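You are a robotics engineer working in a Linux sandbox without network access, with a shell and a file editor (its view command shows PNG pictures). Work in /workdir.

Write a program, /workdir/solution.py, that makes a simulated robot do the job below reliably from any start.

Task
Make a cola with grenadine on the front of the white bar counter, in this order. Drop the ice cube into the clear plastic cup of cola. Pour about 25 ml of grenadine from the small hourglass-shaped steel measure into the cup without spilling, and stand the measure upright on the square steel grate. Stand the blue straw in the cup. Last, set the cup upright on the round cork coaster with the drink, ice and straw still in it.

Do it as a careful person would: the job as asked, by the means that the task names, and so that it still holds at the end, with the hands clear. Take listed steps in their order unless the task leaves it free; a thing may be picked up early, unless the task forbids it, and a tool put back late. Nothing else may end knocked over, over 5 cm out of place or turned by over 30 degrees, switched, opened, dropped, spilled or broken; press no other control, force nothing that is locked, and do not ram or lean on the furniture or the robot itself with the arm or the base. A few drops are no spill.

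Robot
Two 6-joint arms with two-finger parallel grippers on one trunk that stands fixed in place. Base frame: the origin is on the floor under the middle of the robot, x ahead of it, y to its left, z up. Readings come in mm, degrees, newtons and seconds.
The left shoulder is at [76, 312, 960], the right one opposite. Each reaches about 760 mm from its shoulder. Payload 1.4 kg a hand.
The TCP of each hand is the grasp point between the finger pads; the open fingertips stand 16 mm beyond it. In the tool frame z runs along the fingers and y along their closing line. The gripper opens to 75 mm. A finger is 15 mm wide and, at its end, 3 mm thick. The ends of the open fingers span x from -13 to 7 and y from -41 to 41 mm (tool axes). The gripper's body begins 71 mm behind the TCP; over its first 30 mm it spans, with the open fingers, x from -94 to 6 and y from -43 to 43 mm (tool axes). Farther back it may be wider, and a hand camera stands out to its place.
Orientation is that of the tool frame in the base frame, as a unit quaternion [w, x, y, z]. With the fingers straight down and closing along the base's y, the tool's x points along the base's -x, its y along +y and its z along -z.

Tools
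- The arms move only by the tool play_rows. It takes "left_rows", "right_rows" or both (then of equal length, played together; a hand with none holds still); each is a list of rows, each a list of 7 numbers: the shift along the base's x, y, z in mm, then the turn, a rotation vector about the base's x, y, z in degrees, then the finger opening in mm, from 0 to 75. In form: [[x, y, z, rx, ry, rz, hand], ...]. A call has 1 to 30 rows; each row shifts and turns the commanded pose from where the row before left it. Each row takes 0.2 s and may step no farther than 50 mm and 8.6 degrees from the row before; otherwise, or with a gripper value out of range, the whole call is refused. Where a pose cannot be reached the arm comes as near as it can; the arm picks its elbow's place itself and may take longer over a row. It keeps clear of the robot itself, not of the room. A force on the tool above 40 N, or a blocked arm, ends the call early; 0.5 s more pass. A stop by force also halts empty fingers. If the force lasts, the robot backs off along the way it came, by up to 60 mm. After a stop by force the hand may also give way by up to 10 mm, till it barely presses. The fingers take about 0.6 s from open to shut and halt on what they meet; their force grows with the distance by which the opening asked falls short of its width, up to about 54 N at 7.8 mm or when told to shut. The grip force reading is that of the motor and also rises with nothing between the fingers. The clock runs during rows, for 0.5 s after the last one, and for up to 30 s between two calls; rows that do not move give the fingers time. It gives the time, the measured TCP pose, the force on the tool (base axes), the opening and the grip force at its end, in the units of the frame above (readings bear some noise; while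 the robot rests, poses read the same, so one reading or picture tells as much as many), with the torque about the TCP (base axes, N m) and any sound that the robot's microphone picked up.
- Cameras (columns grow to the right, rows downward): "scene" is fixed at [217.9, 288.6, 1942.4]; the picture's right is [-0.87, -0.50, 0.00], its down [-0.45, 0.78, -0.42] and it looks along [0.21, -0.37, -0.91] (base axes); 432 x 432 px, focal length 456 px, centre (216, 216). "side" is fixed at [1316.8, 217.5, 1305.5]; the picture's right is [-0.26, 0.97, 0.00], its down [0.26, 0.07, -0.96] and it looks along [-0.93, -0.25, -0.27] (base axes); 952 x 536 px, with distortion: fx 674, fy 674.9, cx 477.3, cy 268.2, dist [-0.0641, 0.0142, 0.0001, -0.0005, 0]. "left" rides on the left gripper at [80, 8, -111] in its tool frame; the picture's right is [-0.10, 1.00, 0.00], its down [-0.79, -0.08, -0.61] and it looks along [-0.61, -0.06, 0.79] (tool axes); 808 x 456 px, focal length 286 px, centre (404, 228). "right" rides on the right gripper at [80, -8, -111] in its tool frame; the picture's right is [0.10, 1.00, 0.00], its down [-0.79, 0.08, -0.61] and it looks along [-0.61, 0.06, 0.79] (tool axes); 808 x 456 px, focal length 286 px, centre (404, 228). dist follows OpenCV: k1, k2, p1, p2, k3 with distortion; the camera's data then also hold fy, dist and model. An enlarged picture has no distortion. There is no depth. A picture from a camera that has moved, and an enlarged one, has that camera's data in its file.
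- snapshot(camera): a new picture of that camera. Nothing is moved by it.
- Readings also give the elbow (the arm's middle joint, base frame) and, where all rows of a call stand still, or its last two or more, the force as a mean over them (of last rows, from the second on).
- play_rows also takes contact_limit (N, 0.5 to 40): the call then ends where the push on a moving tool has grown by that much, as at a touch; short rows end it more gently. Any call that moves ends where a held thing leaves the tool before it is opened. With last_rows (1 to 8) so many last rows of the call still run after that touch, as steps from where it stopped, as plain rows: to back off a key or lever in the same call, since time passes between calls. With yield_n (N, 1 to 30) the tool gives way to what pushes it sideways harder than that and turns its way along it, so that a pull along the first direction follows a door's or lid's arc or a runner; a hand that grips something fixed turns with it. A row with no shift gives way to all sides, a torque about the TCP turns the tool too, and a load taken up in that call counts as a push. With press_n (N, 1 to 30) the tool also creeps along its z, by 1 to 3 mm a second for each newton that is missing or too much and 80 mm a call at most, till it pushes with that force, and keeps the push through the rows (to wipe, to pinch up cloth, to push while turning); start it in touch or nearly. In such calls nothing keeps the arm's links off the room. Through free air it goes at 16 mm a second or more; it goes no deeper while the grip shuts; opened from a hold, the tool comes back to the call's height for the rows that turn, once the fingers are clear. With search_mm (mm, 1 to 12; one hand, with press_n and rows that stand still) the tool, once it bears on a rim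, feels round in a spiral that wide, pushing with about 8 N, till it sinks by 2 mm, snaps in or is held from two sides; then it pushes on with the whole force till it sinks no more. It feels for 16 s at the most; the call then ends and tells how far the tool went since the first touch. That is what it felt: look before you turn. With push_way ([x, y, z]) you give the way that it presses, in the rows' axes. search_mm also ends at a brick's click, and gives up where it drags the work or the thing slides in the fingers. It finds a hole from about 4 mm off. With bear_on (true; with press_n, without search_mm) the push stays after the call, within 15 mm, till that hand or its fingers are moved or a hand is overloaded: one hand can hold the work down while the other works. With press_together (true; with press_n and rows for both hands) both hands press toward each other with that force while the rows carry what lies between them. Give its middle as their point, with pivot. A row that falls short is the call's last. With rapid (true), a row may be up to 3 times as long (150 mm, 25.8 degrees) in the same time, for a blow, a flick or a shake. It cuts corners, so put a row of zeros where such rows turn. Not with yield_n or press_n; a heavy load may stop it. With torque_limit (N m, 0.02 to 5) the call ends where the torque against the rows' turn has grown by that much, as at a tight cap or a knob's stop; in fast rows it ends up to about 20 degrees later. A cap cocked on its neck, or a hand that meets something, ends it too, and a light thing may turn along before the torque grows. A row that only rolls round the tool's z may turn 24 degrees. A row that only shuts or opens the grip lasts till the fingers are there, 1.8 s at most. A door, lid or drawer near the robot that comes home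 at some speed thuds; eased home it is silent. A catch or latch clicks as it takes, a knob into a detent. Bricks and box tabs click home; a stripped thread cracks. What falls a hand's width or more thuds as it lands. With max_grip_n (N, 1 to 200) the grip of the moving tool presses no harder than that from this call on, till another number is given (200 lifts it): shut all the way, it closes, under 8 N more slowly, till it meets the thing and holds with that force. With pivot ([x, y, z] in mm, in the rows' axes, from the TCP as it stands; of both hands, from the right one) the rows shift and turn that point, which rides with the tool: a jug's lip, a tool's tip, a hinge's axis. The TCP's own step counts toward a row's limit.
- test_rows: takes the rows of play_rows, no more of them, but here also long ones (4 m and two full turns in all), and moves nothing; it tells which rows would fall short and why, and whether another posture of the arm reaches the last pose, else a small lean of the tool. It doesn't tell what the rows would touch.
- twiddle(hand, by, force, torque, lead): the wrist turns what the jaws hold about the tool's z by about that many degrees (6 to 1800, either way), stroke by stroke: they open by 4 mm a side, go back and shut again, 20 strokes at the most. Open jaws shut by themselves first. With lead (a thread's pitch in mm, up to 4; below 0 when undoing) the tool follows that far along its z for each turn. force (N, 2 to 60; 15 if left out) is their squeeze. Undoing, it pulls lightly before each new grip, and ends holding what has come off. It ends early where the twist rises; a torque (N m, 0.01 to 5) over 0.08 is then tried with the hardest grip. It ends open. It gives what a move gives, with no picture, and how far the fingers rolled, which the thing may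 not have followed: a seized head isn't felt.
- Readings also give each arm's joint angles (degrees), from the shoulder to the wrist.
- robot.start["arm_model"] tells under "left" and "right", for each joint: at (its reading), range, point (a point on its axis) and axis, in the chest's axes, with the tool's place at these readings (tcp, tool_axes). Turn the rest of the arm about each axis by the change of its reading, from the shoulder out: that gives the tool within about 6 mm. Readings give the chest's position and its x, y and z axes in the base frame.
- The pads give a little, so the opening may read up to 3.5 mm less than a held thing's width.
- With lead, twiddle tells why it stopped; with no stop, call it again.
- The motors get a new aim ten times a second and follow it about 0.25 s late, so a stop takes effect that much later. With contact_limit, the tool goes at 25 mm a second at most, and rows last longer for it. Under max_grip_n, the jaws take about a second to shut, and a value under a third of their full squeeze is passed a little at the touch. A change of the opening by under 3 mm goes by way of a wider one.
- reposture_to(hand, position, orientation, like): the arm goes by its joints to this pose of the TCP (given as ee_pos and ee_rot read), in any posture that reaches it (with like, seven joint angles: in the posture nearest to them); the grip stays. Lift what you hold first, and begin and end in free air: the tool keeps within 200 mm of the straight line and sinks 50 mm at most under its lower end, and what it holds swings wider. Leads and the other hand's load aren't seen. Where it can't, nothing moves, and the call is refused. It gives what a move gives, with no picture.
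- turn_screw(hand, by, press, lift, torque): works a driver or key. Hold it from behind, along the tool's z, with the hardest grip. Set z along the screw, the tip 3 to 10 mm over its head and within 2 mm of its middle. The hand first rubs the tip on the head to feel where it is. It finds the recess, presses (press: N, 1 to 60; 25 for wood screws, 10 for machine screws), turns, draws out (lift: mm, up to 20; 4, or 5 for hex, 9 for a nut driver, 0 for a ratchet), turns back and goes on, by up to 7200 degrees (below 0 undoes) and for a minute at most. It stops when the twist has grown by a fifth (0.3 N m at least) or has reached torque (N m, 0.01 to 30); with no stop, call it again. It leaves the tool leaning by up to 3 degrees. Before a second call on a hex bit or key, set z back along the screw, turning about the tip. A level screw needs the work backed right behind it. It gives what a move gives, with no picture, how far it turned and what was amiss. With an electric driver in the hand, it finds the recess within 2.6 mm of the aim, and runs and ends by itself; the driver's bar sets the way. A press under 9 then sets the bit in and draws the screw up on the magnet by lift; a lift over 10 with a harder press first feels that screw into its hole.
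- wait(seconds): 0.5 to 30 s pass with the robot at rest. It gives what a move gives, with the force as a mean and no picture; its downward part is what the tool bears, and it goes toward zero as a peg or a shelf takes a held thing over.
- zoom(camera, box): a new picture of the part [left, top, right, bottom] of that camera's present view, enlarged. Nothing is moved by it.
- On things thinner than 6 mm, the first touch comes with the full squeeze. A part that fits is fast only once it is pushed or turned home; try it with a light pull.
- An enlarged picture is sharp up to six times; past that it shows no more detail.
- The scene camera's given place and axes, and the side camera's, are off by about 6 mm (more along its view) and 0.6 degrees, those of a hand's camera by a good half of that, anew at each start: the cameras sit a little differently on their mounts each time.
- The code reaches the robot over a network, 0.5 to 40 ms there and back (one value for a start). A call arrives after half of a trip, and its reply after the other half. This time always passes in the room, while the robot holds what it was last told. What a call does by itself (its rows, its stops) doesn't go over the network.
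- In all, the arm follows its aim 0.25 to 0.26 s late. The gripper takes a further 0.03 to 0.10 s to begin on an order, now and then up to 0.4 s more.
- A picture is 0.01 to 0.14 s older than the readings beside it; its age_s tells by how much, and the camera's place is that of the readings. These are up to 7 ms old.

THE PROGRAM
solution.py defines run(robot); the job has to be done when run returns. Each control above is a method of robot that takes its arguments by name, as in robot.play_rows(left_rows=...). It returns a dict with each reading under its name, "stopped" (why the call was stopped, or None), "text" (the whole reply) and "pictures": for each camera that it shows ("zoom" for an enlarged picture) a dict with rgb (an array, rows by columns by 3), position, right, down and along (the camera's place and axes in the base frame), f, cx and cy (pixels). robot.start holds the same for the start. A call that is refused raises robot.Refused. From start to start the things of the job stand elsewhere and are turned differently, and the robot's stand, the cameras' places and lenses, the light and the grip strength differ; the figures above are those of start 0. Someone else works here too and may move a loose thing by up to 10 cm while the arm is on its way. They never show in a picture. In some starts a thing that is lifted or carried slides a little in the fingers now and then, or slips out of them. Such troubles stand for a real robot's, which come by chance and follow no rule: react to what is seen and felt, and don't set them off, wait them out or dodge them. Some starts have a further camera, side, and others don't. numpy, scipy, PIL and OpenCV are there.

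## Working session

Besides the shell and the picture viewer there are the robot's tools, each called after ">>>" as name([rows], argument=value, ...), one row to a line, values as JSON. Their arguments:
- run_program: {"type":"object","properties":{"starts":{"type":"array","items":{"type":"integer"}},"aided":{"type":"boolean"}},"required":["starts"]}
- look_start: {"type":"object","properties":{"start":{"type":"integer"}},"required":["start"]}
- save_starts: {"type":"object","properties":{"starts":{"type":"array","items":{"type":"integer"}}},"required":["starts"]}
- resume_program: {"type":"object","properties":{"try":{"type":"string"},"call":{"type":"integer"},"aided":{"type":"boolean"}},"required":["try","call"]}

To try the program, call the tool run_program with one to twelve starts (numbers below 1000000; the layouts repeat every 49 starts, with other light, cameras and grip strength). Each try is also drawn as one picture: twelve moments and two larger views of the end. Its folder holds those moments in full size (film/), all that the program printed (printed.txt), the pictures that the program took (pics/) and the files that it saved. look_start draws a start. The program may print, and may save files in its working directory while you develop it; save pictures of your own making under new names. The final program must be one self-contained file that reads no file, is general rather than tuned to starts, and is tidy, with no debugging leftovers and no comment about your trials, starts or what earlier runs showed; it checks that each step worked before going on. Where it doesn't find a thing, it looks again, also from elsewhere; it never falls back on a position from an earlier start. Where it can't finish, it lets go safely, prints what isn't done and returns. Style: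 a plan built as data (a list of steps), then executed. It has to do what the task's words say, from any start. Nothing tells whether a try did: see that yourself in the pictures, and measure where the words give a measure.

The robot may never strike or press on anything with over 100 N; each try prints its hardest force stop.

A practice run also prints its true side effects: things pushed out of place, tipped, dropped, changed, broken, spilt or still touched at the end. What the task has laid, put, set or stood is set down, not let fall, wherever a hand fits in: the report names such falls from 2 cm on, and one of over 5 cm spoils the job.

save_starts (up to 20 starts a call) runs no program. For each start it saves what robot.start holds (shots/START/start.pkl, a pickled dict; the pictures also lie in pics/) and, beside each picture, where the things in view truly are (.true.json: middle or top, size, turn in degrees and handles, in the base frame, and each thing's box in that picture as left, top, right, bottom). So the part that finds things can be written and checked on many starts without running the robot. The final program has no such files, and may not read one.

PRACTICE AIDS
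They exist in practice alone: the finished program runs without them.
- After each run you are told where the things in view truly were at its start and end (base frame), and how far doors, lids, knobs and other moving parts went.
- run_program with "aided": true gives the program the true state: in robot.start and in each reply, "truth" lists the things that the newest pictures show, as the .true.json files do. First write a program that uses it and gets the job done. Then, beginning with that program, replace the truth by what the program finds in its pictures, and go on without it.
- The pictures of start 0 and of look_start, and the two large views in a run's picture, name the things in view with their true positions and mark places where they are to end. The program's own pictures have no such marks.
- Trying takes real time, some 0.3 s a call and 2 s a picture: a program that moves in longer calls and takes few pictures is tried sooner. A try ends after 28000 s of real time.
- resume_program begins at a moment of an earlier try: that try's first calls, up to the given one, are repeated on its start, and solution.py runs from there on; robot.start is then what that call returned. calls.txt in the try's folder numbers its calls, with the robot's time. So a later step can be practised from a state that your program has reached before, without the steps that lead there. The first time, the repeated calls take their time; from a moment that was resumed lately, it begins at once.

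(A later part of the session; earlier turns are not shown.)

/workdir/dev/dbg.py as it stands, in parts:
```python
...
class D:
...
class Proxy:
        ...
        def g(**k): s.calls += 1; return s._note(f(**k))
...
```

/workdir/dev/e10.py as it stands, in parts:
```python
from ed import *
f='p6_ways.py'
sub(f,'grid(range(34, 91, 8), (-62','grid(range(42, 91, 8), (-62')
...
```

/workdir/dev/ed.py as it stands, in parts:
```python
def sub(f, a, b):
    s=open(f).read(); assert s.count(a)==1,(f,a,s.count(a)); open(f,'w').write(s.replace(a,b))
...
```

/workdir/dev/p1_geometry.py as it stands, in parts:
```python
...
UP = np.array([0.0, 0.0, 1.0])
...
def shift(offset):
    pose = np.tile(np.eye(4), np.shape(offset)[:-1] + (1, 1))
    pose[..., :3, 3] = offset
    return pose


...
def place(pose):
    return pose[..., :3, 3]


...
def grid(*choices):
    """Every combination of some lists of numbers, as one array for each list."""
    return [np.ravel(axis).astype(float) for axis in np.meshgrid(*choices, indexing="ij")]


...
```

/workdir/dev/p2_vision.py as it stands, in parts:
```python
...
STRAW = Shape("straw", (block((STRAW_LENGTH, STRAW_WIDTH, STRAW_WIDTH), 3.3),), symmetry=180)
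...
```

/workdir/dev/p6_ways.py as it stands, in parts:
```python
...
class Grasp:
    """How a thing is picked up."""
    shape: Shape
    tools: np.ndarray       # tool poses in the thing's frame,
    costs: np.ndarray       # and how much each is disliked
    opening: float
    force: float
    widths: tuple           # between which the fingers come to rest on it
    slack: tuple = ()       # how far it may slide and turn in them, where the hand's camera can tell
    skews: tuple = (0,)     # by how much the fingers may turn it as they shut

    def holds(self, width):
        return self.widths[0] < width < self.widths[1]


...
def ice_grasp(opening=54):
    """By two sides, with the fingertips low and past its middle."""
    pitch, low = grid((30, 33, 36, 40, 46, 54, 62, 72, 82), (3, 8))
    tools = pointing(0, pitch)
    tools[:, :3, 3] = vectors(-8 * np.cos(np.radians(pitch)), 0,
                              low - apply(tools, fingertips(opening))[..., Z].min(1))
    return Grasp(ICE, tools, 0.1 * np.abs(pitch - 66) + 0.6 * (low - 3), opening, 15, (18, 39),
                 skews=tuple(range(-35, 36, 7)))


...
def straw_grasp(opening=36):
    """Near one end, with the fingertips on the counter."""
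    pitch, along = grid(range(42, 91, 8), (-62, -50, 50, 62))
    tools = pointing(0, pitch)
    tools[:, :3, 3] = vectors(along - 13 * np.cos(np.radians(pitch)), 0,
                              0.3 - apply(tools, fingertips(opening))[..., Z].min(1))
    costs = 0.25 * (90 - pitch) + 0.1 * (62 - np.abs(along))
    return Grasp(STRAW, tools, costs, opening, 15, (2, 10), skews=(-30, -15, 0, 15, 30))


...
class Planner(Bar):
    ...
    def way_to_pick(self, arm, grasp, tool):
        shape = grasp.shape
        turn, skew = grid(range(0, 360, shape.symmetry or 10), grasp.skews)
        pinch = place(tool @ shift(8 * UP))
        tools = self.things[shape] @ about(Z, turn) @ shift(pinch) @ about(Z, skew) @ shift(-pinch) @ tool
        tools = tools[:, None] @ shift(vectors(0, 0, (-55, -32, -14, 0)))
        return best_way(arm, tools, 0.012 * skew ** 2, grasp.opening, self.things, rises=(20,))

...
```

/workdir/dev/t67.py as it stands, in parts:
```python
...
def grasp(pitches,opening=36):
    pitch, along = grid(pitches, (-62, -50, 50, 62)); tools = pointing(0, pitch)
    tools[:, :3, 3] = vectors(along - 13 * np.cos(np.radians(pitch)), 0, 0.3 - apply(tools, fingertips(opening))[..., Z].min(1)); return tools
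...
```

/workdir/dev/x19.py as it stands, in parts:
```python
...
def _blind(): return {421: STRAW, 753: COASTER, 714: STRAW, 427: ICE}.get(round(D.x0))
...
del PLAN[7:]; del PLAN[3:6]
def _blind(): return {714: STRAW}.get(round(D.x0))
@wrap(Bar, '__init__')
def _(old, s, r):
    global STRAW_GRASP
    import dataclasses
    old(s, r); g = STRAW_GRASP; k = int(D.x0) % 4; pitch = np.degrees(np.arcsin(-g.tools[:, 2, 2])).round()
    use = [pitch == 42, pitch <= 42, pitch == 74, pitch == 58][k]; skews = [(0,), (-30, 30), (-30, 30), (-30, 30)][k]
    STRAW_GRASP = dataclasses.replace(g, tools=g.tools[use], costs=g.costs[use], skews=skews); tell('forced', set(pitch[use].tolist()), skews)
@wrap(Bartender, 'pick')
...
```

```bash
cd /workdir/dev; cat ed.py; cat p4_arm.py; cat p5_bar.py
```

```text
def sub(f, a, b):
    s=open(f).read(); assert s.count(a)==1,(f,a,s.count(a)); open(f,'w').write(s.replace(a,b))
def between(f, a, b, new):
    s=open(f).read(); i=s.index(a); j=s.index(b,i); open(f,'w').write(s[:i]+new+s[j:])

# -------------------------------------------------------------------- arms

OPEN, FULL_SQUEEZE = 75.0, 200
PARK = np.array([-60.0, -10.0, 100.0, 45.0, 90.0, 0.0])
FRICTION = np.array([0.21, 0.16, 0.05, 0.16, 0.3, 0.25])     # how far each joint trails its command,
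LOAD_FRICTION = np.array([0, 0.06, 0.04, 0.04, 0, 0])        # and how much more for each N m on it
PLAY = np.array([0.09, 0.04, 0.0, 0.03, 0.08, 0.02])         # how far each link trails its motor
STRETCHED = 470.0                                            # from the shoulder to the wrist
QUICK, STEADY, GENTLE = (32, 5.0), (16, 3.0), (7, 2.0)       # mm and degrees a row


def finger_probes(opening):
    points = []
    for z in (16, 10, 4, -3, -10, -18, -27, -38, -50, -66):
        least, thickness = (np.interp(-z, -FINGER[:, 0], FINGER[:, column]) for column in (1, 2))
        points += [(x, side * (opening / 2 + y), z) for x in np.linspace(least, 7, min(5, int((7 - least) / 8) + 2))
                   for y in ((0, thickness) if z < 5 else (thickness / 2,)) for side in (1, -1)]
    return np.array(points)


def raised(joints, height):
    """Move the hand straight up by so many mm. An arm that is nearly stretched swings up instead."""
    shoulder, bend = np.radians(joints[..., 1]), np.radians(joints[..., 2] - FOREARM_BEND)
    out = UPPER_ARM * np.sin(shoulder) + FOREARM * np.sin(shoulder + bend)
    up = UPPER_ARM * np.cos(shoulder) + FOREARM * np.cos(shoulder + bend)
    longest = np.maximum(np.hypot(out, up), STRETCHED)
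    out = np.minimum(out, np.sqrt(np.maximum(longest ** 2 - (up + height) ** 2, 0)))
    turns = np.subtract(reach_for(out, up + height), np.degrees([shoulder + 0 * out, bend + 0 * out]))
    return joints + np.moveaxis(turns, 0, -1) @ np.array([(0, 1, 0, -1, 0, 0), (0, 0, 1, -1, 0, 0)])


def between(first, last, count):
    """Poses on the straight way from one pose to another."""
    return moved(first, np.linspace(0, 1, count)[:, None] * difference(last, first))


class Arm:
    """One arm, steered in true coordinates although its joints are soft and its readings are off."""

    def __init__(self, robot, side):
        self.robot, self.side = robot, side
        start = robot.start
        self.nominal = Chain(side, start["chest position"])
        self.take(start)
        self.aim = self.stated      # the commanded pose
        self.lead = np.zeros(6)     # how far the command is ahead, to overcome friction
        self.droop = np.zeros(6)    # how far the joints have lately come to rest off their goals
        mount = np.linalg.inv(self.stated) @ camera_pose(start["pictures"][side])
        self.model = ArmModel(side, start["chest position"], mount)
        self.chain = self.model.chain
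        self.frame = [0, 0, *start["pictures"][side]["rgb"].shape[1::-1]]
        self.opening = OPEN
        self.grasp = None           # by which something is held,
        self.hold = None            # its pose in the tool frame,
        self.first_hold = None      # and that pose before it could slide
        across = mount[Y, 3]
        self.balls = np.array([(x, y, -88, 19) for x in (-76, -44, -12) for y in (-28, 0, 28)]
                              + [(-44, 0, z, 34) for z in (-115, -140)]
                              + [(x, across, -126, 8) for x in (5, 25, 45, 65)] + [(88, across, -122, 16)])

    def take(self, reply):
        self.reading = np.delete(reply[f"{self.side}_joint angles"], 2)
        self.width = reply[f"{self.side}_gripper_width"]
        self.stated = shift(reply[f"{self.side}_ee_pos"])
        self.stated[:3, :3] = Rotation.from_quat(np.roll(reply[f"{self.side}_ee_rot"], -1)).as_matrix()

    @property
    def held(self):
        return self.grasp and self.grasp.shape

    @property
    def links(self):
        return self.reading - PLAY * np.tanh(self.lead / 0.1)

    @property
    def joints(self):
        return self.model.true_joints(self.links)

    @property
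    def tool(self):
        return self.chain.tool(self.joints)

    def body(self, joints):
        """Centres and radii of balls that fill the arm and the hand, less the fingers."""
        frames = self.chain.frames(joints)
        shoulder, elbow, wrist, hand = (place(frame) for frame in frames[1:5])
        links = [elbow + share * (end - elbow) for end in (shoulder, wrist) for share in (0.2, 0.4, 0.6, 0.8)]
        centres = np.concatenate([apply(frames[-1], self.balls[:, :3]),
                                  np.stack(links + [elbow, wrist, hand], -2)], -2)
        return centres, np.r_[self.balls[:, 3], [34] * 8, 45, 48, 48]

    def clearance(self, joints, things, opening, held=None, hold=None):
        """The least gap to the counter and the things. The fingertips may come down to the counter."""
        tools = self.chain.tool(joints)
        centres, radii = self.body(joints)
        fingers = apply(tools, finger_probes(opening))
        gaps = [(centres[..., Z] - radii).min(-1) - COUNTER, 4 * (fingers[..., Z].min(-1) - COUNTER) + 8]
        parts = [centres, fingers] + ([apply(tools @ hold, held.probes)] if held else [])
        if held:
            gaps.append(parts[-1][..., Z].min(-1) - COUNTER)
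        points = np.concatenate(parts, -2).astype(np.float32)
        radii = np.pad(radii, (0, points.shape[-2] - len(radii)))
        for shape, pose in things.items():
            gaps.append((shape.distance(apply(np.linalg.inv(pose).astype(np.float32), points)) - radii).min(-1))
        return np.min(gaps, 0)

    def room(self, joints):
        return joint_room(joints - self.model.values[ArmModel.OFFSETS])

    def route(self, goal, things, leeway):
        """A way to a set of joint angles with that leeway, else the freest, or None. A drink stays upright."""
        def gap(joints):
            return self.clearance(joints, things, self.opening, self.held, self.hold)

        start, best, widest = self.joints, None, -leeway
        ends, spots = gap(np.array([start, goal])) - 3, place(self.chain.tool([start, goal]))
        for rises in sorted(itertools.product((0, 25, 50, 85, 130, 190), repeat=2), key=sum):
            first, last = raised(start, np.linspace(0, rises[0], 6)), raised(goal, np.linspace(rises[1], 0, 6))
            across = np.linspace(first[-1], last[0], 24)
            if self.held in (MEASURE, CUP):
                tools = self.chain.tool(across)
                level = between(tools[0], tools[-1], len(tools))
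                level[:, :3, 3] = place(tools) + (level - tools)[:, :3, :3] @ TOOL
                across = self.chain.solve(level)
            path = np.vstack([first, across, last])
            if self.room(path).min() > min(1, self.room(start) - 1):
                gaps, away = gap(path), length(place(self.chain.tool(path))[:, None] - spots)
                margin = (gaps - np.minimum(leeway, (ends + 0.15 * away).min(1))).min()
                if margin >= 0:
                    return path
                if margin > widest and gaps.min() > min(0, *ends):
                    best, widest = path, margin + 1
        return best

    def play(self, aims, **options):
        """Send the command through these poses, one a row. Gives what cut the call short, if anything."""
        steps = difference(aims, np.concatenate([self.aim[None], aims[:-1]]))
        rows = [[*map(float, step), float(self.opening)] for step in steps]
        reply = self.robot.play_rows(**{f"{self.side}_rows": rows}, **options)
        self.take(reply)
        self.aim = aims[-1]
        trouble = reply["stopped"] or next((key for key in reply if "out of reach" in key), None)
        if trouble:
            self.resume()
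        return trouble

    def resume(self):
        """After a stop the command is unknown: set it to where the hand is."""
        self.aim, self.lead, self.droop = self.stated, np.zeros(6), np.zeros(6)
        turn = np.roll(Rotation.from_matrix(self.aim[:3, :3]).as_quat(), 1)
        with suppress(self.robot.Refused):
            self.take(self.robot.reposture_to(hand=self.side, position=place(self.aim).tolist(),
                                              orientation=turn.tolist(), like=np.insert(self.reading, 2, 0).tolist()))

    def steer(self, waypoints, learn=0.5):
        """Go through true joint angles, one set a row, with the command ahead by the friction."""
        readings, torques = self.model.readings(waypoints), self.chain.torques(waypoints)
        changes, commands = np.diff(np.vstack([self.links, readings]), axis=0), []
        for reading, change, friction in zip(readings, changes, FRICTION + LOAD_FRICTION * np.abs(torques)):
            self.lead = np.clip(self.lead + 4 * change, -friction, friction)
            commands.append(reading + self.lead + PLAY * np.tanh(self.lead / 0.1) - self.droop)
        aims = [self.aim]
        for aim in self.nominal.tool(np.clip(commands - 0.013 * torques, JOINT_LOW - 1, JOINT_HIGH + 1)):
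            step = difference(aim, aims[-1])
            aims += list(between(aims[-1], aim, 2 + int(max(length(step[:3]) / 49, length(step[3:]) / 8.5)))[1:])
        for first in range(1, len(aims), 30):
            if trouble := self.play(np.array(aims[first:first + 30])):
                raise Setback(f"the {self.side} arm was stopped ({trouble})")
        self.droop = np.clip(self.droop + learn * (self.links - readings[-1]), -1.5, 1.5)
        if self.grasp and not self.grasp.holds(self.width):
            raise Setback(f"the {self.held.name} has slipped from the fingers")

    def follow(self, path, pace):
        """Run along a path of true joint angles, easing in and out."""
        path = np.vstack([self.joints, path])
        tools = self.chain.tool(path)
        steps = difference(tools[1:], tools[:-1])
        rows = np.r_[0, np.cumsum(np.max([length(steps[:, :3]) / pace[0], length(steps[:, 3:]) / pace[1],
                                          np.abs(np.diff(path, axis=0)).max(1) / 8], 0) + 1e-6)]
        calls = int(rows[-1] / 25) + 1
        count = int(rows[-1] / calls) + 4
        speeds = np.minimum(np.minimum(np.arange(count), np.arange(count)[::-1]) + 0.5, 3)
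        for call in range(calls):
            stations = (call + np.cumsum(speeds) / speeds.sum()) * rows[-1] / calls
            self.steer(np.column_stack([np.interp(stations, rows, column) for column in path.T]))

    def settle(self, joints, tolerance=2.2):
        """Take up what the hand has fallen short by."""
        for _ in range(4):
            if length(place(self.tool) - place(self.chain.tool(joints))) > tolerance:
                self.steer(joints[None], learn=0.3)

    def travel(self, goal, things, leeway=22):
        path = self.route(goal, things, leeway)
        if path is None:
            raise Setback(f"the {self.side} arm has no free way")
        self.follow(path, STEADY if self.held in (MEASURE, CUP) else QUICK)

    def lower(self, joints, press=4.5):
        """Come down onto a pose, and past it if need be, till the hand is borne so many mm above its command."""
        self.follow(raised(joints, 7)[None], GENTLE)
        self.settle(raised(joints, 7), 3)
        goal = self.chain.tool(joints)[Z, 3]
        for height in np.arange(2.0, -26, -3):
            self.steer(raised(joints, height)[None], learn=0)
            if self.tool[Z, 3] - goal - height > press:
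                return
        raise Setback(f"the {self.side} hand feels nothing below it")

    def withdraw(self, things):
        """Take the empty hand back or up, whichever is freer."""
        steps = np.arange(6.0, 61, 6)
        backs = [self.chain.solve(self.tool @ shift(vectors(0, 0, -share * steps))) for share in (1, 0.7, 0)]
        paths = np.array([raised(back, share * steps) for back, share in zip(backs, (0.1, 0.7, 1))])
        paths = paths[self.room(paths).min(1) > min(0, self.room(self.joints) - 1)]
        if len(paths):
            gaps = np.minimum(self.clearance(paths, things, self.opening), 15)
            self.follow(paths[np.argmax(gaps.mean(1) + gaps.min(1))], STEADY)

    def grip(self, opening, force=FULL_SQUEEZE):
        self.opening = opening
        for _ in range(2):
            if not self.play(np.array([self.aim] * (1 if opening else 4)), max_grip_n=force):
                return

    def hide(self, view):
        """Mark in a view what this arm covers."""
        for side in (1, -1):
            view.cover(apply(self.tool, finger(self.width, side, 2)), view.free)
        view.cover(apply(self.tool, PALM), view.free)
        if length(place(view.pose) - place(self.tool)) > 200:
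            for centre, radius in zip(*self.body(self.joints)):
                view.cover(centre + cone((0.8, -1), (1.2, 0), (0.8, 1)) * radius, view.free)

    def picture(self, box=None):
        return self.robot.zoom(camera=self.side, box=box or self.frame)["pictures"]["zoom"]

    def look(self):
        view = View(self.picture(), self.tool @ self.model.seat)
        self.hide(view)
        return view

    def sight_tips(self):
        """Find the open fingertips in the hand's picture, which tells how the camera sits."""
        blank = View(self.robot.start["pictures"][self.side], self.model.mount)
        pixels = blank.project(np.vstack(TIPS.lines))
        view = View(self.picture([*map(int, pixels.min(0) - 30), *map(int, pixels.max(0) + 30)]), self.model.mount)
        tips, score = fit([view], TIPS, np.eye(4), (4, 3, 4, 0, 0, 0))
        if score > 0.6:
            self.model.tips = tips


# ---------------------------------------------------------------- the scene

class Bar:
    """The robot's arms and what it knows of the things on the counter."""
    SEARCH_ORDER = (COASTER, CUP, MEASURE, GRATE, STRAW, ICE)
    MIDDLE = np.array([550.0, 0.0, COUNTER])        # of the counter's front
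    LEAST_SCORE = {COASTER: 0.45, CUP: 0.4, MEASURE: 0.4, GRATE: 0.42, STRAW: 0.6, ICE: 0.5}
    LEAST_HAND_SCORE = {COASTER: 0.35, CUP: 0.35, MEASURE: 0.35, GRATE: 0.35, STRAW: 0.4, ICE: 0.38}
    WANDER = {shape: (3, 3, 0, 0, 0, turn)      # how far a second look may correct a thing
              for shape, turn in {COASTER: 0, CUP: 0, MEASURE: 0, GRATE: 1.5, STRAW: 1.5, ICE: 6}.items()}

    def __init__(self, robot):
        self.robot = robot
        self.arms = [Arm(robot, side) for side in SIDES]
        self.overview = View(robot.start["pictures"]["scene"], camera_pose(robot.start["pictures"]["scene"]))
        self.stated = self.overview.pose
        self.things = {}
        self.loose = list(self.SEARCH_ORDER)        # what is to be found on the bare counter
        self.doubted = set()                        # what seemed to have moved since the last survey
        self.trusted = set()                        # what seemed so, but hadn't
        self.tried = []                             # where a hand has reached for the ice cube
        self.last_places = dict.fromkeys(self.loose, self.MIDDLE)       # where a search begins
        self.least_score = dict(self.LEAST_SCORE)   # eased for a thing that can't be found
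        self.landmarks = None

    def without(self, *shapes):
        return {shape: pose for shape, pose in self.things.items() if shape not in shapes}

    def scene_view(self, picture):
        view = View(picture, self.overview.pose)
        for arm in self.arms:
            arm.hide(view)
        return view

    def zoom(self, box):
        return self.robot.zoom(camera="scene", box=[int(edge) for edge in box])["pictures"]["zoom"]

    def close_up(self, points):
        """An enlarged view of the scene camera that takes in these points."""
        pixels, size = self.overview.project(points), len(self.overview.rgb)
        side = int(np.clip(np.ptp(pixels, axis=0).max() + 24, size / 6, size))
        corner = np.clip((pixels.min(0) + pixels.max(0) - side) // 2, 0, size - side)
        return self.scene_view(self.zoom([*corner, *(corner + side)]))

    def mosaic(self):
        size = len(self.overview.rgb) // 3
        tiles = [[self.zoom(size * np.array([column, row, column + 1, row + 1])) for column in range(3)]
                 for row in range(3)]
        rgb = np.vstack([np.hstack([tile["rgb"] for tile in row]) for row in tiles])
        return self.scene_view({**tiles[0][0], "rgb": rgb})

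    def park(self, swing=0):
        """Take the arms out of the scene camera's way. A drink stays upright."""
        for arm in self.arms:
            goal = PARK + (swing, 0, 0, 0, 0, 0)
            if arm.held in (MEASURE, CUP):
                pitch = arm.joints[1:4].sum()
                goal[1] += max(0, pitch - 165)
                goal[3:] = pitch - goal[1:3].sum(), *arm.joints[4:]
            if np.abs(arm.joints - goal).max() > 8:
                arm.travel(goal, self.things)

    def unfold(self):
        """Take the hands up past the counter's edge, and out of the scene camera's way."""
        for arm in self.arms:
            tool = arm.tool
            path = arm.chain.solve(between(tool, shift(UP * max(0, 1010 - tool[Z, 3])) @ tool, 8))
            arm.follow(np.clip(path, JOINT_LOW + 5, JOINT_HIGH - 5), QUICK)
            arm.follow(np.linspace(arm.joints, PARK, 20), QUICK)

    def arms_are_raised(self):
        return all(np.abs(arm.joints - PARK).max() < 8 for arm in self.arms)

    def things_are_found(self):
        return all(shape in self.things for shape in self.loose)

    def rivals(self, top, shape, others):
        """The likeliest poses of a shape, best first. Each comes with its worth and with how well it fits."""
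        rivals = []
        for guess, likeness in top.guesses(shape, others, self.last_places[shape]):
            pose, score = top.match(shape, guess)
            failures = sum(shape is ICE and length(place(pose) - spot) < 20 for spot in self.tried)
            rivals.append((score + 0.5 * likeness - 0.2 * failures, pose, score))
        return sorted(rivals, key=lambda rival: -rival[0]) or [(0, np.eye(4), 0)]

    def spot(self, top, shape, others):
        """The likeliest pose of a shape for the scene camera, and its fit. Close-ups decide between near rivals."""
        rivals = self.rivals(top, shape, others)
        rivals = [rival for rival in rivals if rival[2] and rival[0] > rivals[0][0] - 0.35] or rivals[:1]
        if all(length(place(pose) - place(rivals[0][1])) < 20 for _, pose, _ in rivals):
            return rivals[0][1:]
        rivals = [(worth, *fit([self.close_up(apply(pose, shape.cloud))], shape, pose, self.WANDER[shape]))
                  for worth, pose, _ in rivals]
        return max(rivals, key=lambda rival: rival[0] + rival[2])[1:]

    def survey(self):
        """Find everything that lies on the counter: from above, with the arms elsewhere, or else with the hands."""
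        found, missing = self.without(*self.loose), sorted(self.loose, key=self.SEARCH_ORDER.index)
        for swing in (0, -25, 25):
            self.park(swing)
            top = TopView(self.mosaic())
            for shape in missing:
                pose, score = self.spot(top, shape, found)
                if score > self.least_score[shape]:
                    found[shape] = pose
            missing = [shape for shape in missing if shape not in found]
            if not missing:
                break
        if not found:
            raise Setback("nothing is to be seen")
        self.trusted = {shape for shape in (self.doubted | self.trusted) & set(found) & set(self.things)
                        if length(place(found[shape]) - place(self.things[shape])) < 8}
        self.things, self.doubted, self.landmarks = found, set(), Landmarks(top.view, found)
        for shape in missing:
            self.scout(shape)
        self.last_places.update({shape: place(self.things[shape]) for shape in self.loose})

    def outlooks(self, points):
        """Views of what lies around each of these points, from the nearest empty hand."""
        for point in points:
            arm = min((one for one in self.arms if not one.grasp), key=lambda one: length(one.chain.root - point))
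            self.calibrate_arm(arm)
            for joints in self.viewpoints(arm, point + cone((50, 0), (120, 0)), 4):
                arm.travel(joints, self.things, leeway=40)
                view = arm.look()
                self.sight(arm, view)
                yield point, view
            self.park()

    def scout(self, shape):
        """Find a thing with the hands' cameras, at its last place or along the counter. Two views have to agree."""
        views, guesses = [], []
        for point, view in self.outlooks([self.last_places[shape], *(self.MIDDLE + vectors(0, (400, 0, -400), 0))]):
            views.append(view)
            matches = [rival[1:] for rival in self.rivals(TopView(view), shape, self.things)]
            if shape.profile:
                matches.append(fit([view], shape, shift(point), (50, 50, 0, 0, 0, 0)))
            guesses += [pose for pose, score in matches if score > self.LEAST_HAND_SCORE[shape]]
            if guesses and len(views) > 1:
                pose, score = max((cross_check(views, shape, guess) for guess in guesses), key=lambda match: match[1])
                if score > self.LEAST_HAND_SCORE[shape]:
                    self.things[shape] = pose
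                    self.trusted.add(shape)
                    self.park()
                    return
        self.least_score[shape] = max(0.85 * self.least_score[shape], 0.7 * self.LEAST_SCORE[shape])
        raise Setback(f"the {shape.name} is not to be seen")

    def refit(self, shape, view=None, farthest=12):
        """Match a standing thing to a hand's view, or else to a close-up. Tells whether it is still there."""
        old, least = self.things[shape], (self.LEAST_HAND_SCORE if view else self.least_score)[shape]
        view = view or self.close_up(apply(old, shape.cloud))
        pose, score = fit([view], shape, old, self.WANDER[shape])
        if score < least or length(place(pose) - place(old)) > farthest:
            return False
        # A view from low down tells the thing's bearing, but hardly its distance or its turn.
        ray = place(old) - place(view.pose)
        steepness, way = min(1, 1.5 * (ray[Z] / length(ray)) ** 2), ray[:2] / length(ray[:2])
        change = difference(pose, old) * (1, 1, 1, 1, 1, steepness)
        change[:2] -= (1 - steepness) * (change[:2] @ way) * way
        self.things[shape] = moved(old, change)
        return True

    def watch(self, shape, view=None):
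        """Make sure that a thing hasn't been moved."""
        if not (self.refit(shape, view) or shape in self.trusted):
            self.doubted.add(shape)
            raise Setback(f"the {shape.name} is not where it was")

    def step_aside(self, arm, shape):
        """Swing an arm just out of the scene camera's line to a thing."""
        joints = arm.joints + np.outer(sorted(range(-44, 45, 4), key=abs), (1, 0, 0, 0, 0, 0))
        centres, radii = arm.body(joints)
        ray = place(self.overview.pose) - place(self.things[shape])
        gaps = length(np.cross(centres - place(self.things[shape]), ray / length(ray))) - radii
        free = (gaps.min(1) > 80) & (arm.clearance(joints, self.things, arm.opening, arm.held, arm.hold) > 10)
        if free.any():
            arm.travel(joints[np.argmax(free)], self.things)
        else:
            self.park()

    def sight(self, arm, view, doubt=0.3):
        """Improve the calibration with a picture from a hand, and set that view's pose right."""
        located = self.landmarks.locate(view, self.things, doubt)
        if located:
            arm.model.sightings.append(Sighting(arm.links, *located[:2], self.overview.pose, located[2]))
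            pose = calibrate([one.model for one in self.arms], self.stated)

            def corrected(points):
                return self.overview.onto(self.overview.project(points), points[:, Z], pose)

            for shape, old in self.things.items():
                middle = apply(old, shape.cloud).mean(0, keepdims=True)
                self.things[shape] = shift((corrected(middle) - middle)[0]) @ old
            self.landmarks.marks = corrected(self.landmarks.marks[0]), self.landmarks.marks[1]
            self.overview.pose = self.landmarks.scene.pose = pose
        view.pose = arm.tool @ arm.model.seat

    def viewpoints(self, arm, spots, count):
        """Postures, as unlike as can be, from which a hand's camera sees many of these spots."""
        draw = RANDOM.uniform((360, -600, 1060, -50, 25, -70), (760, 600, 1150, 50, 85, 70), (4000, 6))
        headings = bearing(draw[:, :3] - arm.chain.root) + draw[:, 3]
        tools = shift(draw[:, :3]) @ pointing(headings, draw[:, 4]) @ about(Z, draw[:, 5])
        joints = arm.chain.solve(tools)
        tools, joints = tools[arm.room(joints) > 8], joints[arm.room(joints) > 8]
        blank = View(self.robot.start["pictures"][arm.side], arm.model.seat)
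        for side in (1, -1):
            blank.cover(finger(OPEN, side, 4), blank.free)
        blank.cover(PALM, blank.free)
        local = apply(np.linalg.inv(tools), spots + 20 * UP)
        shown = sample(cv2.erode(blank.free, np.ones((21, 21)), borderValue=0), blank.project(local), cv2.INTER_NEAREST)
        worth = (shown * np.minimum(1, 300 / length(local - place(arm.model.seat)))).sum(1)
        worth *= arm.clearance(joints, self.things, OPEN) > 45
        novelty = np.full(len(joints), 60.0)
        for _ in range(count):
            chosen = joints[np.argmax(worth * novelty)]
            novelty = np.minimum(novelty, length(joints - chosen))
            yield chosen

    def calibrate_arm(self, arm):
        for joints in self.viewpoints(arm, np.array([place(pose) for pose in self.things.values()]), 10):
            if arm.model.is_sure():
                break
            arm.travel(joints, self.things, leeway=40)
            if arm.model.tips is None:
                arm.sight_tips()
            self.sight(arm, arm.look(), 1 if len(arm.model.sightings) < 2 else 0.5)

    def calibrate_arms(self):
        for arm in self.arms:
            self.calibrate_arm(arm)
            self.park()

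    def arms_are_calibrated(self):
        return all(arm.model.is_sure() for arm in self.arms)
```

```bash
cd /workdir/dev; python - <<'E'
from ed import *
f='p6_ways.py'
sub(f,"    skews: tuple = (0,)     # by how much the fingers may turn it as they shut\n",
      "    skews: Callable = lambda pinch: (0,)    # by how much the fingers may turn it as they shut on that point\n")
sub(f,"skews=tuple(range(-35, 36, 7)))","skews=lambda pinch: range(-35, 36, 7))")
sub(f,'''    """Near one end, with the fingertips on the counter."""''','''    """Near one end, with the fingertips on the counter. Skewed fingers keep away from the very end."""''')
sub(f,"    return Grasp(STRAW, tools, costs, opening, 15, (2, 10), skews=(-30, -15, 0, 15, 30))",
      "    return Grasp(STRAW, tools, costs, opening, 15, (2, 10),\n                 skews=lambda pinch: (0,) if abs(pinch[X]) > 56 else (-28, 0, 28))")
sub(f,'''        turn, skew = grid(range(0, 360, shape.symmetry or 10), grasp.skews)
        pinch = place(tool @ shift(8 * UP))
''','''        pinch = place(tool @ shift(8 * UP))
        turn, skew = grid(range(0, 360, shape.symmetry or 10), grasp.skews(pinch))
''')
f='x19.py'
sub(f,"def _blind(): return {714: STRAW}.get(round(D.x0))","def _blind(): return None")
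sub(f,"use = [pitch == 42, pitch <= 42, pitch == 74, pitch == 58][k]; skews = [(0,), (-30, 30), (-30, 30), (-30, 30)][k]",
      "use = [pitch == 50, pitch <= 42, pitch == 74, pitch == 58][k] & (np.abs(place(g.tools @ shift(8 * UP))[:, 0]) < 56); skews = (-28, 28)")
sub(f,"skews=skews)","skews=lambda p: skews)")
E
./build.sh dev x19.py; cat dbg.py | head -120
```

```text
1946 ../solution.py


# ======== dev instrumentation (not part of the final program)
import resource, faulthandler, pickle, time, traceback, io, sys
np.set_printoptions(precision=1, suppress=True, linewidth=200)
_N = {'ice cube': ICE, 'clear plastic cup': CUP, 'spirit measure': MEASURE, 'drip tray grate': GRATE, 'paper straw': STRAW, 'coaster': COASTER}
class Keep:
    def append(s, x):
        with open('keep.pkl', 'ab') as f: pickle.dump(x, f)
class D:
    truth = {}; t = 0; bar = None; n = 0; side = False; robot = None; keep = Keep(); told = {}; sidepic = None; moves = []; resume = None; calibrated = False; W = None; log = open('log.txt', 'w')
faulthandler.enable(D.log)
def say(*a): print(f'[{D.t:.0f}]', *a, file=D.log, flush=True)
def tell(*a): say(*a); print(f'[{D.t:.0f}]', *a)
class Proxy:
    def __init__(s, r): s._r = r; s.start = r.start; s.Refused = r.Refused; s.calls = 0; s._note(r.start)
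    def _note(s, r):
        D.t = r.get('time', D.t)
        for t in r.get('truth') or []:
            k = _N.get(t['name'])
            if not k: continue
            D.truth[k] = t; old = D.told.setdefault(k, t)
            held = D.bar and any(a.held is k or (a.held is CUP and k in (ICE, STRAW)) for a in D.bar.arms)
            if held or (k is ICE and D.bar and ICE not in D.bar.loose): D.told[k] = t
            elif length(np.subtract(t['centre'], old['centre'])) > 2.5:
                say('  MOVED', k.name, np.subtract(t['centre'], old['centre']), 'tilt', t.get('tilt'), 'hands', [int(length(place(a.tool) - old['centre'])) for a in D.bar.arms] if D.bar else '', 'call', s.calls); D.told[k] = t
        for k, v in r.items():
            if 'out of reach' in k or 'sound' in k or 'heard' in k or 'micro' in k: say('  reply', k[:40], str(v)[:150])
        if r.get('stopped'): tell('  STOPPED', r['stopped'])
        return r
    def __getattr__(s, name):
        f = getattr(s._r, name)
        def g(**k): s.calls += 1; return s._note(f(**k))
        return g
def rel(k):
    "true centre of k in the frame the program uses"
    t = D.truth.get(k)
    if not t: return None
    c = np.array(t['centre'])
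    return c + (np.r_[np.r_[c[:2] - D.W[0], 1] @ D.W[1], 0] if D.W else 0)
def align():
    ks = [k for k in D.bar.things if k in D.truth and k is not STRAW and length(place(D.bar.things[k])[:2] - D.truth[k]['centre'][:2]) < 15]
    if len(ks) < 3: return
    A = np.array([[*D.truth[k]['centre'][:2], 1] for k in ks]); B = np.array([place(D.bar.things[k])[:2] for k in ks]) - A[:, :2]
    m = A[:, :2].mean(0); D.W = m, np.linalg.lstsq(np.vstack([np.c_[A[:, :2] - m, A[:, 2]], [[40, 0, 0], [0, 40, 0]]]), np.vstack([B, np.zeros((2, 2))]), rcond=None)[0]
def centre(k, pose): return apply(pose, UP[None] * k.height / 2)[0]
def err(k, pose):
    if k not in D.truth: return k.name
    ax = X if k is STRAW else Z
    return f"{k.name} est-true {centre(k, pose) - rel(k)} tilt {np.degrees(np.arccos(min(1, abs(pose[Z, ax])))):.0f}/{D.truth[k].get('tilt')}"
def savepic(tag, view, marks=()):
    im = view.rgb.copy()
    for k, p in marks:
        for u in np.nan_to_num(view.project(apply(p, k.outline(view, p)[0])))[::2]: cv2.circle(im, (int(u[0] + .5), int(u[1] + .5)), 0 if len(im) < 440 else 1, (0, 255, 0), -1)
    D.n += 1; cv2.imwrite(f'd{D.n:03d}_{tag}.jpg', im[..., ::-1]); return D.n
def keep(tag, v, **more):
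    th = dict(D.bar.things)
    for a in D.bar.arms:
        if a.held: th[a.held] = a.tool @ a.hold
    D.keep.append(dict(tag=tag, t=D.t, n=D.n, rgb=v.rgb, focal=v.focal, centre=v.centre, pose=v.pose, free=v.free, things={k.name: p for k, p in th.items()}, truth={k.name: {**D.truth[k], 'rel': rel(k)} for k in D.truth}, **more))
def side(tag, point, half=110):
    if not D.side or not D.sidepic: return
    p = D.sidepic; v = View(p, camera_pose(p)); h = half * v.focal / length(point - place(v.pose))
    u = np.clip(v.project(np.array(point)[None])[0], (1.8 * h, h), np.array(p['rgb'].shape[1::-1]) - (1.8 * h, h))
    z = D.robot.zoom(camera='side', box=[int(u[0] - 1.77 * h), int(u[1] - h), int(u[0] + 1.77 * h), int(u[1] + h)])['pictures']['zoom']
    savepic('side_' + tag, View(z, camera_pose(z))); D.keep.append(dict(tag='side_' + tag, t=D.t, pic=z, truth={k.name: t for k, t in D.truth.items()}))
def wrap(owner, name):
    def deco(f):
        old = owner[name] if isinstance(owner, dict) else getattr(owner, name)
        new = lambda *a, **k: f(old, *a, **k)
        owner.__setitem__(name, new) if isinstance(owner, dict) else setattr(owner, name, new)
    return deco
@wrap(Bar, '__init__')
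def _(old, s, r): old(s, r); D.bar = s; D.sidepic = r.start['pictures'].get('side')
@wrap(Bar, 'sight')
def _(old, s, arm, view, *a):
    t0 = arm.tool; view.score = 0; n = len(arm.model.sightings); old(s, arm, view, *a)
    if D.calibrated:
        say('sight', *(('chi %.1f' % length(arm.model.misfits[-1]), difference(arm.tool, t0)[:3]) if len(arm.model.sightings) > n else ()))
        keep('hand', view, side=arm.side, tool=arm.tool, held=arm.held and arm.held.name)
@wrap(Bar, 'close_up')
def _(old, s, *a): v = old(s, *a); keep('scene', v); return v
@wrap(Bar, 'mosaic')
def _(old, s):
    v = old(s); say('mosaic')
    if D.calibrated: keep('mosaic', v); savepic('mosaic', v)
    return v
_infind = []
@wrap(TopView, 'match')
def _(old, s, *a): _infind.append(1); r = old(s, *a); _infind.pop(); return r
@wrap(Bar, 'spot')
def _(old, s, top, shape, *a):
    r = old(s, top, shape, *a); say('find %.2f' % r[1], err(shape, r[0])); return r
@wrap(globals(), 'fit')
def _(old, views, shape, pose, *a, **k):
    r = old(views, shape, pose, *a, **k)
    if not _infind and shape not in (TIPS, Drink.LIP): say('held' if k.get('pivot') is not None else 'fit', 'scene' if views[0].rgb.shape[1] == 432 else 'hand', '%.2f' % r[1], difference(r[0], pose), err(shape, r[0]), 'pic', [savepic('fit', v, [(shape, r[0])]) for v in views])
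    return r
@wrap(Arm, 'steer')
def _(old, s, w, **k):
    pre = dict(q0=s.reading, lead0=s.lead, droop=s.droop); old(s, w, **k)
    D.moves.append(dict(**pre, side=s.side, held=s.held and s.held.name, goal=s.model.readings(w), cmd=s.nominal.solve(s.aim), q=s.reading, err=difference(s.tool, s.chain.tool(w[-1])), t=D.t, **k))
@wrap(Arm, 'settle')
def _(old, s, joints, *a):
    c = D.robot.calls; e0 = place(s.tool) - place(s.chain.tool(joints)); old(s, joints, *a); e = place(s.tool) - place(s.chain.tool(joints))
    say('settle', e0, '->', e, D.robot.calls - c)
@wrap(Arm, 'lower')
def _(old, s, joints, **k):
    c = D.robot.calls; h = old(s, joints, **k); say('lower', difference(s.tool, s.chain.tool(joints)), D.robot.calls - c, 'z', D.truth.get(s.held, {}).get('foot_top_z')); return h
@wrap(Arm, 'grip')
def _(old, s, opening, *a):
    t0 = s.tool; h = s.held
    if opening == 0: side('pre', place(s.tool))
    old(s, opening, *a); say('grip', opening, s.side, s.width, 'tcp', place(s.tool), 'shifted', difference(s.tool, t0)[:3], 'q', np.round(s.reading))
@wrap(Bartender, 'pick')
def _(old, s, g, arm, tool):
    say('pick', g.shape.name, arm.side, 'pitch %.0f' % np.degrees(np.arcsin(-tool[2, 2])), place(tool)); old(s, g, arm, tool); side('held', place(arm.tool) - 20 * UP); say('picked call', D.robot.calls, err(arm.held, arm.tool @ arm.hold))
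@wrap(Bartender, 'release')
def _(old, s, arm, *a):
    k = arm.held; side('release', place(arm.tool) - 40 * UP); say('release w', arm.width, err(k, arm.tool @ arm.hold), 'z', D.truth.get(k, {}).get('foot_top_z')); old(s, arm, *a); say('released', D.truth.get(k))
```

>>> run_program(starts=[620,622,610,611,612,613,614,615], aided=true)

```text
start 620: the program ran to its end; ended at 232 s after 180 calls; force stops 0; side effects: none; picture: runs/040_start620/film.png
truly, at the start (base frame, mm): ice cube middle [421.0, 65.0, 912.0], turned -137.0 degrees; clear plastic cup middle [547.0, 29.0, 941.0], turned -123.0 degrees; spirit measure middle [655.0, -236.0, 944.0], turned 116.0 degrees; drip tray grate middle [435.0, -278.0, 907.0], turned -76.0 degrees; paper straw middle [430.0, 270.0, 904.0], turned -90.0 degrees; cup lane top [547.0, 29.0, 904.0], turned -123.0 degrees; coaster middle [551.0, -109.0, 903.0], turned -85.0 degrees
truly, at the end (base frame, mm): ice cube middle [421.0, 65.0, 912.0], turned -137.0 degrees; clear plastic cup middle [549.0, 28.0, 941.0], turned -124.0 degrees; spirit measure middle [655.0, -236.0, 944.0], turned 116.0 degrees; drip tray grate middle [435.0, -278.0, 907.0], turned -76.0 degrees; paper straw middle [555.0, 55.0, 970.0], turned -110.0 degrees; cup lane top [549.0, 28.0, 904.0], turned -124.0 degrees; coaster middle [551.0, -109.0, 903.0], turned -85.0 degrees
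[0] blind None
[0] forced {42.0} (-28, 28)
[105]   STOPPED stopped in row 2 (left hand): the held thing left the tool; the commanded pose is now the measured one
Trying to stand the straw in the cup: the fingers missed the straw.
Trying to stand the straw in the cup: the straw is not where it was.
Trying to stand the straw in the cup: the fingers missed the straw.
[199] picked straw est-true [-3.6  0.7 -0.4] tilt 90/90 6.3
[222] release straw est-true [1.  1.6 2. ] tilt 19/20 [903.0, 1048.0]
The drink stands on the coaster.
[232] calls 180 real 402 cpu 47 MB 395

start 622: the program ran to its end; ended at 133 s after 79 calls; force stops 0; side effects: none; picture: runs/040_start622/film.png
truly, at the start (base frame, mm): ice cube middle [714.0, 330.0, 912.0], turned -76.0 degrees; clear plastic cup middle [524.0, 298.0, 941.0], turned 177.0 degrees; spirit measure middle [730.0, 250.0, 944.0], turned 112.0 degrees; drip tray grate middle [711.0, 5.0, 907.0], turned 36.0 degrees; paper straw middle [530.0, 570.0, 904.0], turned -90.0 degrees; cup lane top [524.0, 298.0, 904.0], turned 177.0 degrees; coaster middle [510.0, 123.0, 903.0], turned 1.0 degrees
truly, at the end (base frame, mm): ice cube middle [714.0, 330.0, 912.0], turned -76.0 degrees; clear plastic cup middle [524.0, 298.0, 941.0], turned 177.0 degrees; spirit measure middle [730.0, 250.0, 944.0], turned 112.0 degrees; drip tray grate middle [711.0, 5.0, 907.0], turned 36.0 degrees; paper straw middle [492.0, 303.0, 978.0], turned 7.0 degrees; cup lane top [524.0, 298.0, 904.0], turned 177.0 degrees; coaster middle [510.0, 123.0, 903.0], turned 1.0 degrees
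[0] blind None
[0] forced {74.0} (-28, 28)
[104] picked straw est-true [-5.5 -2.7  2. ] tilt 90/90 5.7
[121] release straw est-true [-1.3 -1.3  6. ] tilt 6/6 [904.0, 1054.0]
The drink stands on the coaster.
[132] calls 79 real 237 cpu 20 MB 300

start 610: the program ran to its end; ended at 134 s after 78 calls; force stops 0; side effects: none; picture: runs/040_start610/film.png
truly, at the start (base frame, mm): ice cube middle [511.0, 196.0, 912.0], turned -64.0 degrees; clear plastic cup middle [529.0, 65.0, 941.0], turned 96.0 degrees; spirit measure middle [665.0, -181.0, 944.0], turned -86.0 degrees; drip tray grate middle [549.0, -317.0, 907.0], turned 128.0 degrees; paper straw middle [430.0, 270.0, 904.0], turned -90.0 degrees; cup lane top [529.0, 65.0, 904.0], turned 96.0 degrees; coaster middle [533.0, -63.0, 903.0], turned 97.0 degrees
truly, at the end (base frame, mm): ice cube middle [511.0, 196.0, 912.0], turned -64.0 degrees; clear plastic cup middle [528.0, 64.0, 941.0], turned 96.0 degrees; spirit measure middle [665.0, -181.0, 944.0], turned -86.0 degrees; drip tray grate middle [549.0, -317.0, 907.0], turned 128.0 degrees; paper straw middle [525.0, 85.0, 966.0], turned -117.0 degrees; cup lane top [528.0, 64.0, 904.0], turned 96.0 degrees; coaster middle [533.0, -63.0, 903.0], turned 97.0 degrees
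[0] blind None
[0] forced {58.0} (-28, 28)
[103] picked straw est-true [-3.7  4.   1. ] tilt 90/90 5.7
[121] release straw est-true [4.  5.1 8. ] tilt 19/19 [903.0, 1049.0]
The drink stands on the coaster.
[134] calls 78 real 237 cpu 23 MB 301

start 611: the program ran to its end; ended at 278 s after 219 calls; force stops 0; side effects: none; picture: runs/040_start611/film.png
truly, at the start (base frame, mm): ice cube middle [425.0, 219.0, 912.0], turned -146.0 degrees; clear plastic cup middle [575.0, -16.0, 941.0], turned 84.0 degrees; spirit measure middle [519.0, -182.0, 944.0], turned 95.0 degrees; drip tray grate middle [556.0, -310.0, 907.0], turned -84.0 degrees; paper straw middle [430.0, 270.0, 904.0], turned -90.0 degrees; cup lane top [575.0, -16.0, 904.0], turned 84.0 degrees; coaster middle [395.0, -121.0, 903.0], turned -166.0 degrees
truly, at the end (base frame, mm): ice cube middle [425.0, 219.0, 912.0], turned -146.0 degrees; clear plastic cup middle [575.0, -16.0, 941.0], turned 84.0 degrees; spirit measure middle [519.0, -182.0, 944.0], turned 95.0 degrees; drip tray grate middle [556.0, -310.0, 907.0], turned -84.0 degrees; paper straw middle [471.0, 65.0, 903.0], turned -132.0 degrees; cup lane top [575.0, -16.0, 904.0], turned 84.0 degrees; coaster middle [395.0, -121.0, 903.0], turned -166.0 degrees
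[0] blind None
[0] forced {42.0} (-28, 28)
[109] picked straw est-true [-6.   0.8  0.6] tilt 90/90 5.7
[117] release straw est-true [-4.3  2.4 -1.2] tilt 89/90 [899.0, 908.0]
Trying to stand the straw in the cup: the straw is not where it was.
[155] picked straw est-true [-1.3  3.5  0.3] tilt 90/90 5.8
[163] release straw est-true [-3.6  2.2 -0.5] tilt 89/90 [899.0, 908.0]
Trying to stand the straw in the cup: the fingers missed the straw.
[233]   STOPPED stopped in row 2 (left hand): the held thing left the tool; the commanded pose is now the measured one
Trying to stand the straw in the cup: the fingers missed the straw.
Trying to stand the straw in the cup: the fingers missed the straw.
Not done: stand the straw in the cup.
[278] calls 219 real 487 cpu 51 MB 432

start 612: the program ran to its end; ended at 123 s after 77 calls; force stops 0; side effects: none; picture: runs/040_start612/film.png
truly, at the start (base frame, mm): ice cube middle [744.0, 63.0, 912.0], turned 98.0 degrees; clear plastic cup middle [641.0, 174.0, 941.0], turned -107.0 degrees; spirit measure middle [648.0, -11.0, 944.0], turned 140.0 degrees; drip tray grate middle [640.0, -393.0, 907.0], turned 40.0 degrees; paper straw middle [580.0, 320.0, 904.0], turned -90.0 degrees; cup lane top [641.0, 174.0, 904.0], turned -107.0 degrees; coaster middle [545.0, -84.0, 903.0], turned 87.0 degrees
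truly, at the end (base frame, mm): ice cube middle [744.0, 63.0, 912.0], turned 98.0 degrees; clear plastic cup middle [642.0, 175.0, 941.0], turned -107.0 degrees; spirit measure middle [648.0, -11.0, 944.0], turned 140.0 degrees; drip tray grate middle [640.0, -393.0, 907.0], turned 40.0 degrees; paper straw middle [621.0, 176.0, 967.0], turned -73.0 degrees; cup lane top [642.0, 175.0, 904.0], turned -107.0 degrees; coaster middle [545.0, -84.0, 903.0], turned 87.0 degrees
[0] blind None
[0] forced {50.0} (-28, 28)
[98] picked straw est-true [-1.8  3.7  1.8] tilt 90/90 5.9
[114] release straw est-true [-1.3  0.8  0.9] tilt 19/21 [903.0, 1047.0]
The drink stands on the coaster.
[123] calls 77 real 228 cpu 20 MB 301

start 613: the program ran to its end; ended at 143 s after 81 calls; force stops 0; side effects: none; picture: runs/040_start613/film.png
truly, at the start (base frame, mm): ice cube middle [607.0, 22.0, 912.0], turned 153.0 degrees; clear plastic cup middle [525.0, -98.0, 941.0], turned 62.0 degrees; spirit measure middle [570.0, -214.0, 944.0], turned 174.0 degrees; drip tray grate middle [589.0, -404.0, 907.0], turned -19.0 degrees; paper straw middle [430.0, 170.0, 904.0], turned -90.0 degrees; cup lane top [525.0, -98.0, 904.0], turned 62.0 degrees; coaster middle [382.0, -138.0, 903.0], turned 6.0 degrees
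truly, at the end (base frame, mm): ice cube middle [607.0, 22.0, 912.0], turned 153.0 degrees; clear plastic cup middle [525.0, -98.0, 941.0], turned 62.0 degrees; spirit measure middle [570.0, -214.0, 944.0], turned 174.0 degrees; drip tray grate middle [589.0, -404.0, 907.0], turned -19.0 degrees; paper straw middle [520.0, -119.0, 966.0], turned -40.0 degrees; cup lane top [525.0, -98.0, 904.0], turned 62.0 degrees; coaster middle [382.0, -138.0, 903.0], turned 6.0 degrees
[0] blind None
[0] forced {58.0} (-28, 28)
[111] picked straw est-true [-4.1 -0.5  0. ] tilt 90/90 5.7
[129] release straw est-true [-1.2 -2.4  2.9] tilt 12/13 [904.0, 1052.0]
The drink stands on the coaster.
[142] calls 81 real 259 cpu 21 MB 301

start 614: the program ran to its end; ended at 213 s after 162 calls; force stops 0; side effects: none; picture: runs/040_start614/film.png
truly, at the start (base frame, mm): ice cube middle [517.0, 78.0, 912.0], turned 50.0 degrees; clear plastic cup middle [601.0, -64.0, 941.0], turned -23.0 degrees; spirit measure middle [672.0, -193.0, 944.0], turned -121.0 degrees; drip tray grate middle [524.0, -452.0, 907.0], turned -2.0 degrees; paper straw middle [430.0, 270.0, 904.0], turned -90.0 degrees; cup lane top [601.0, -64.0, 904.0], turned -23.0 degrees; coaster middle [463.0, -147.0, 903.0], turned 62.0 degrees
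truly, at the end (base frame, mm): ice cube middle [517.0, 78.0, 912.0], turned 50.0 degrees; clear plastic cup middle [606.0, -68.0, 941.0], turned -17.0 degrees; spirit measure middle [672.0, -193.0, 944.0], turned -121.0 degrees; drip tray grate middle [524.0, -452.0, 907.0], turned -2.0 degrees; paper straw middle [595.0, -88.0, 968.0], turned 158.0 degrees; cup lane top [606.0, -68.0, 904.0], turned -17.0 degrees; coaster middle [463.0, -147.0, 903.0], turned 62.0 degrees
[0] blind None
[0] forced {42.0} (-28, 28)
[99] picked straw est-true [-2.7  5.4  0.7] tilt 90/90 5.9
[107] release straw est-true [-6.3  0.7 -1.4] tilt 89/90 [899.0, 908.0]
Trying to stand the straw in the cup: the straw is not where it was.
Trying to stand the straw in the cup: the fingers missed the straw.
[183] picked straw est-true [-6.2  1.1  1.8] tilt 90/90 5.6
[203] release straw est-true [-1.9 -0.6  3.6] tilt 20/20 [903.0, 1048.0]
The drink stands on the coaster.
[212] calls 162 real 380 cpu 41 MB 391

start 615: the program ran to its end; ended at 132 s after 78 calls; force stops 0; side effects: none; picture: runs/040_start615/film.png
truly, at the start (base frame, mm): ice cube middle [591.0, 241.0, 912.0], turned -12.0 degrees; clear plastic cup middle [473.0, 35.0, 941.0], turned 71.0 degrees; spirit measure middle [590.0, -125.0, 944.0], turned 14.0 degrees; drip tray grate middle [620.0, -301.0, 907.0], turned -54.0 degrees; paper straw middle [430.0, 270.0, 904.0], turned -90.0 degrees; cup lane top [473.0, 35.0, 904.0], turned 71.0 degrees; coaster middle [399.0, -117.0, 903.0], turned -46.0 degrees
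truly, at the end (base frame, mm): ice cube middle [591.0, 241.0, 912.0], turned -12.0 degrees; clear plastic cup middle [473.0, 35.0, 941.0], turned 70.0 degrees; spirit measure middle [590.0, -125.0, 944.0], turned 14.0 degrees; drip tray grate middle [620.0, -301.0, 907.0], turned -54.0 degrees; paper straw middle [454.0, 44.0, 967.0], turned -105.0 degrees; cup lane top [473.0, 35.0, 904.0], turned 70.0 degrees; coaster middle [399.0, -117.0, 903.0], turned -46.0 degrees
[0] blind None
[0] forced {58.0} (-28, 28)
[105] picked straw est-true [-2.7  1.4  1.2] tilt 90/90 6.0
[122] release straw est-true [ 2.  -1.9  6. ] tilt 12/12 [904.0, 1052.0]
The drink stands on the coaster.
[131] calls 78 real 240 cpu 21 MB 301
```

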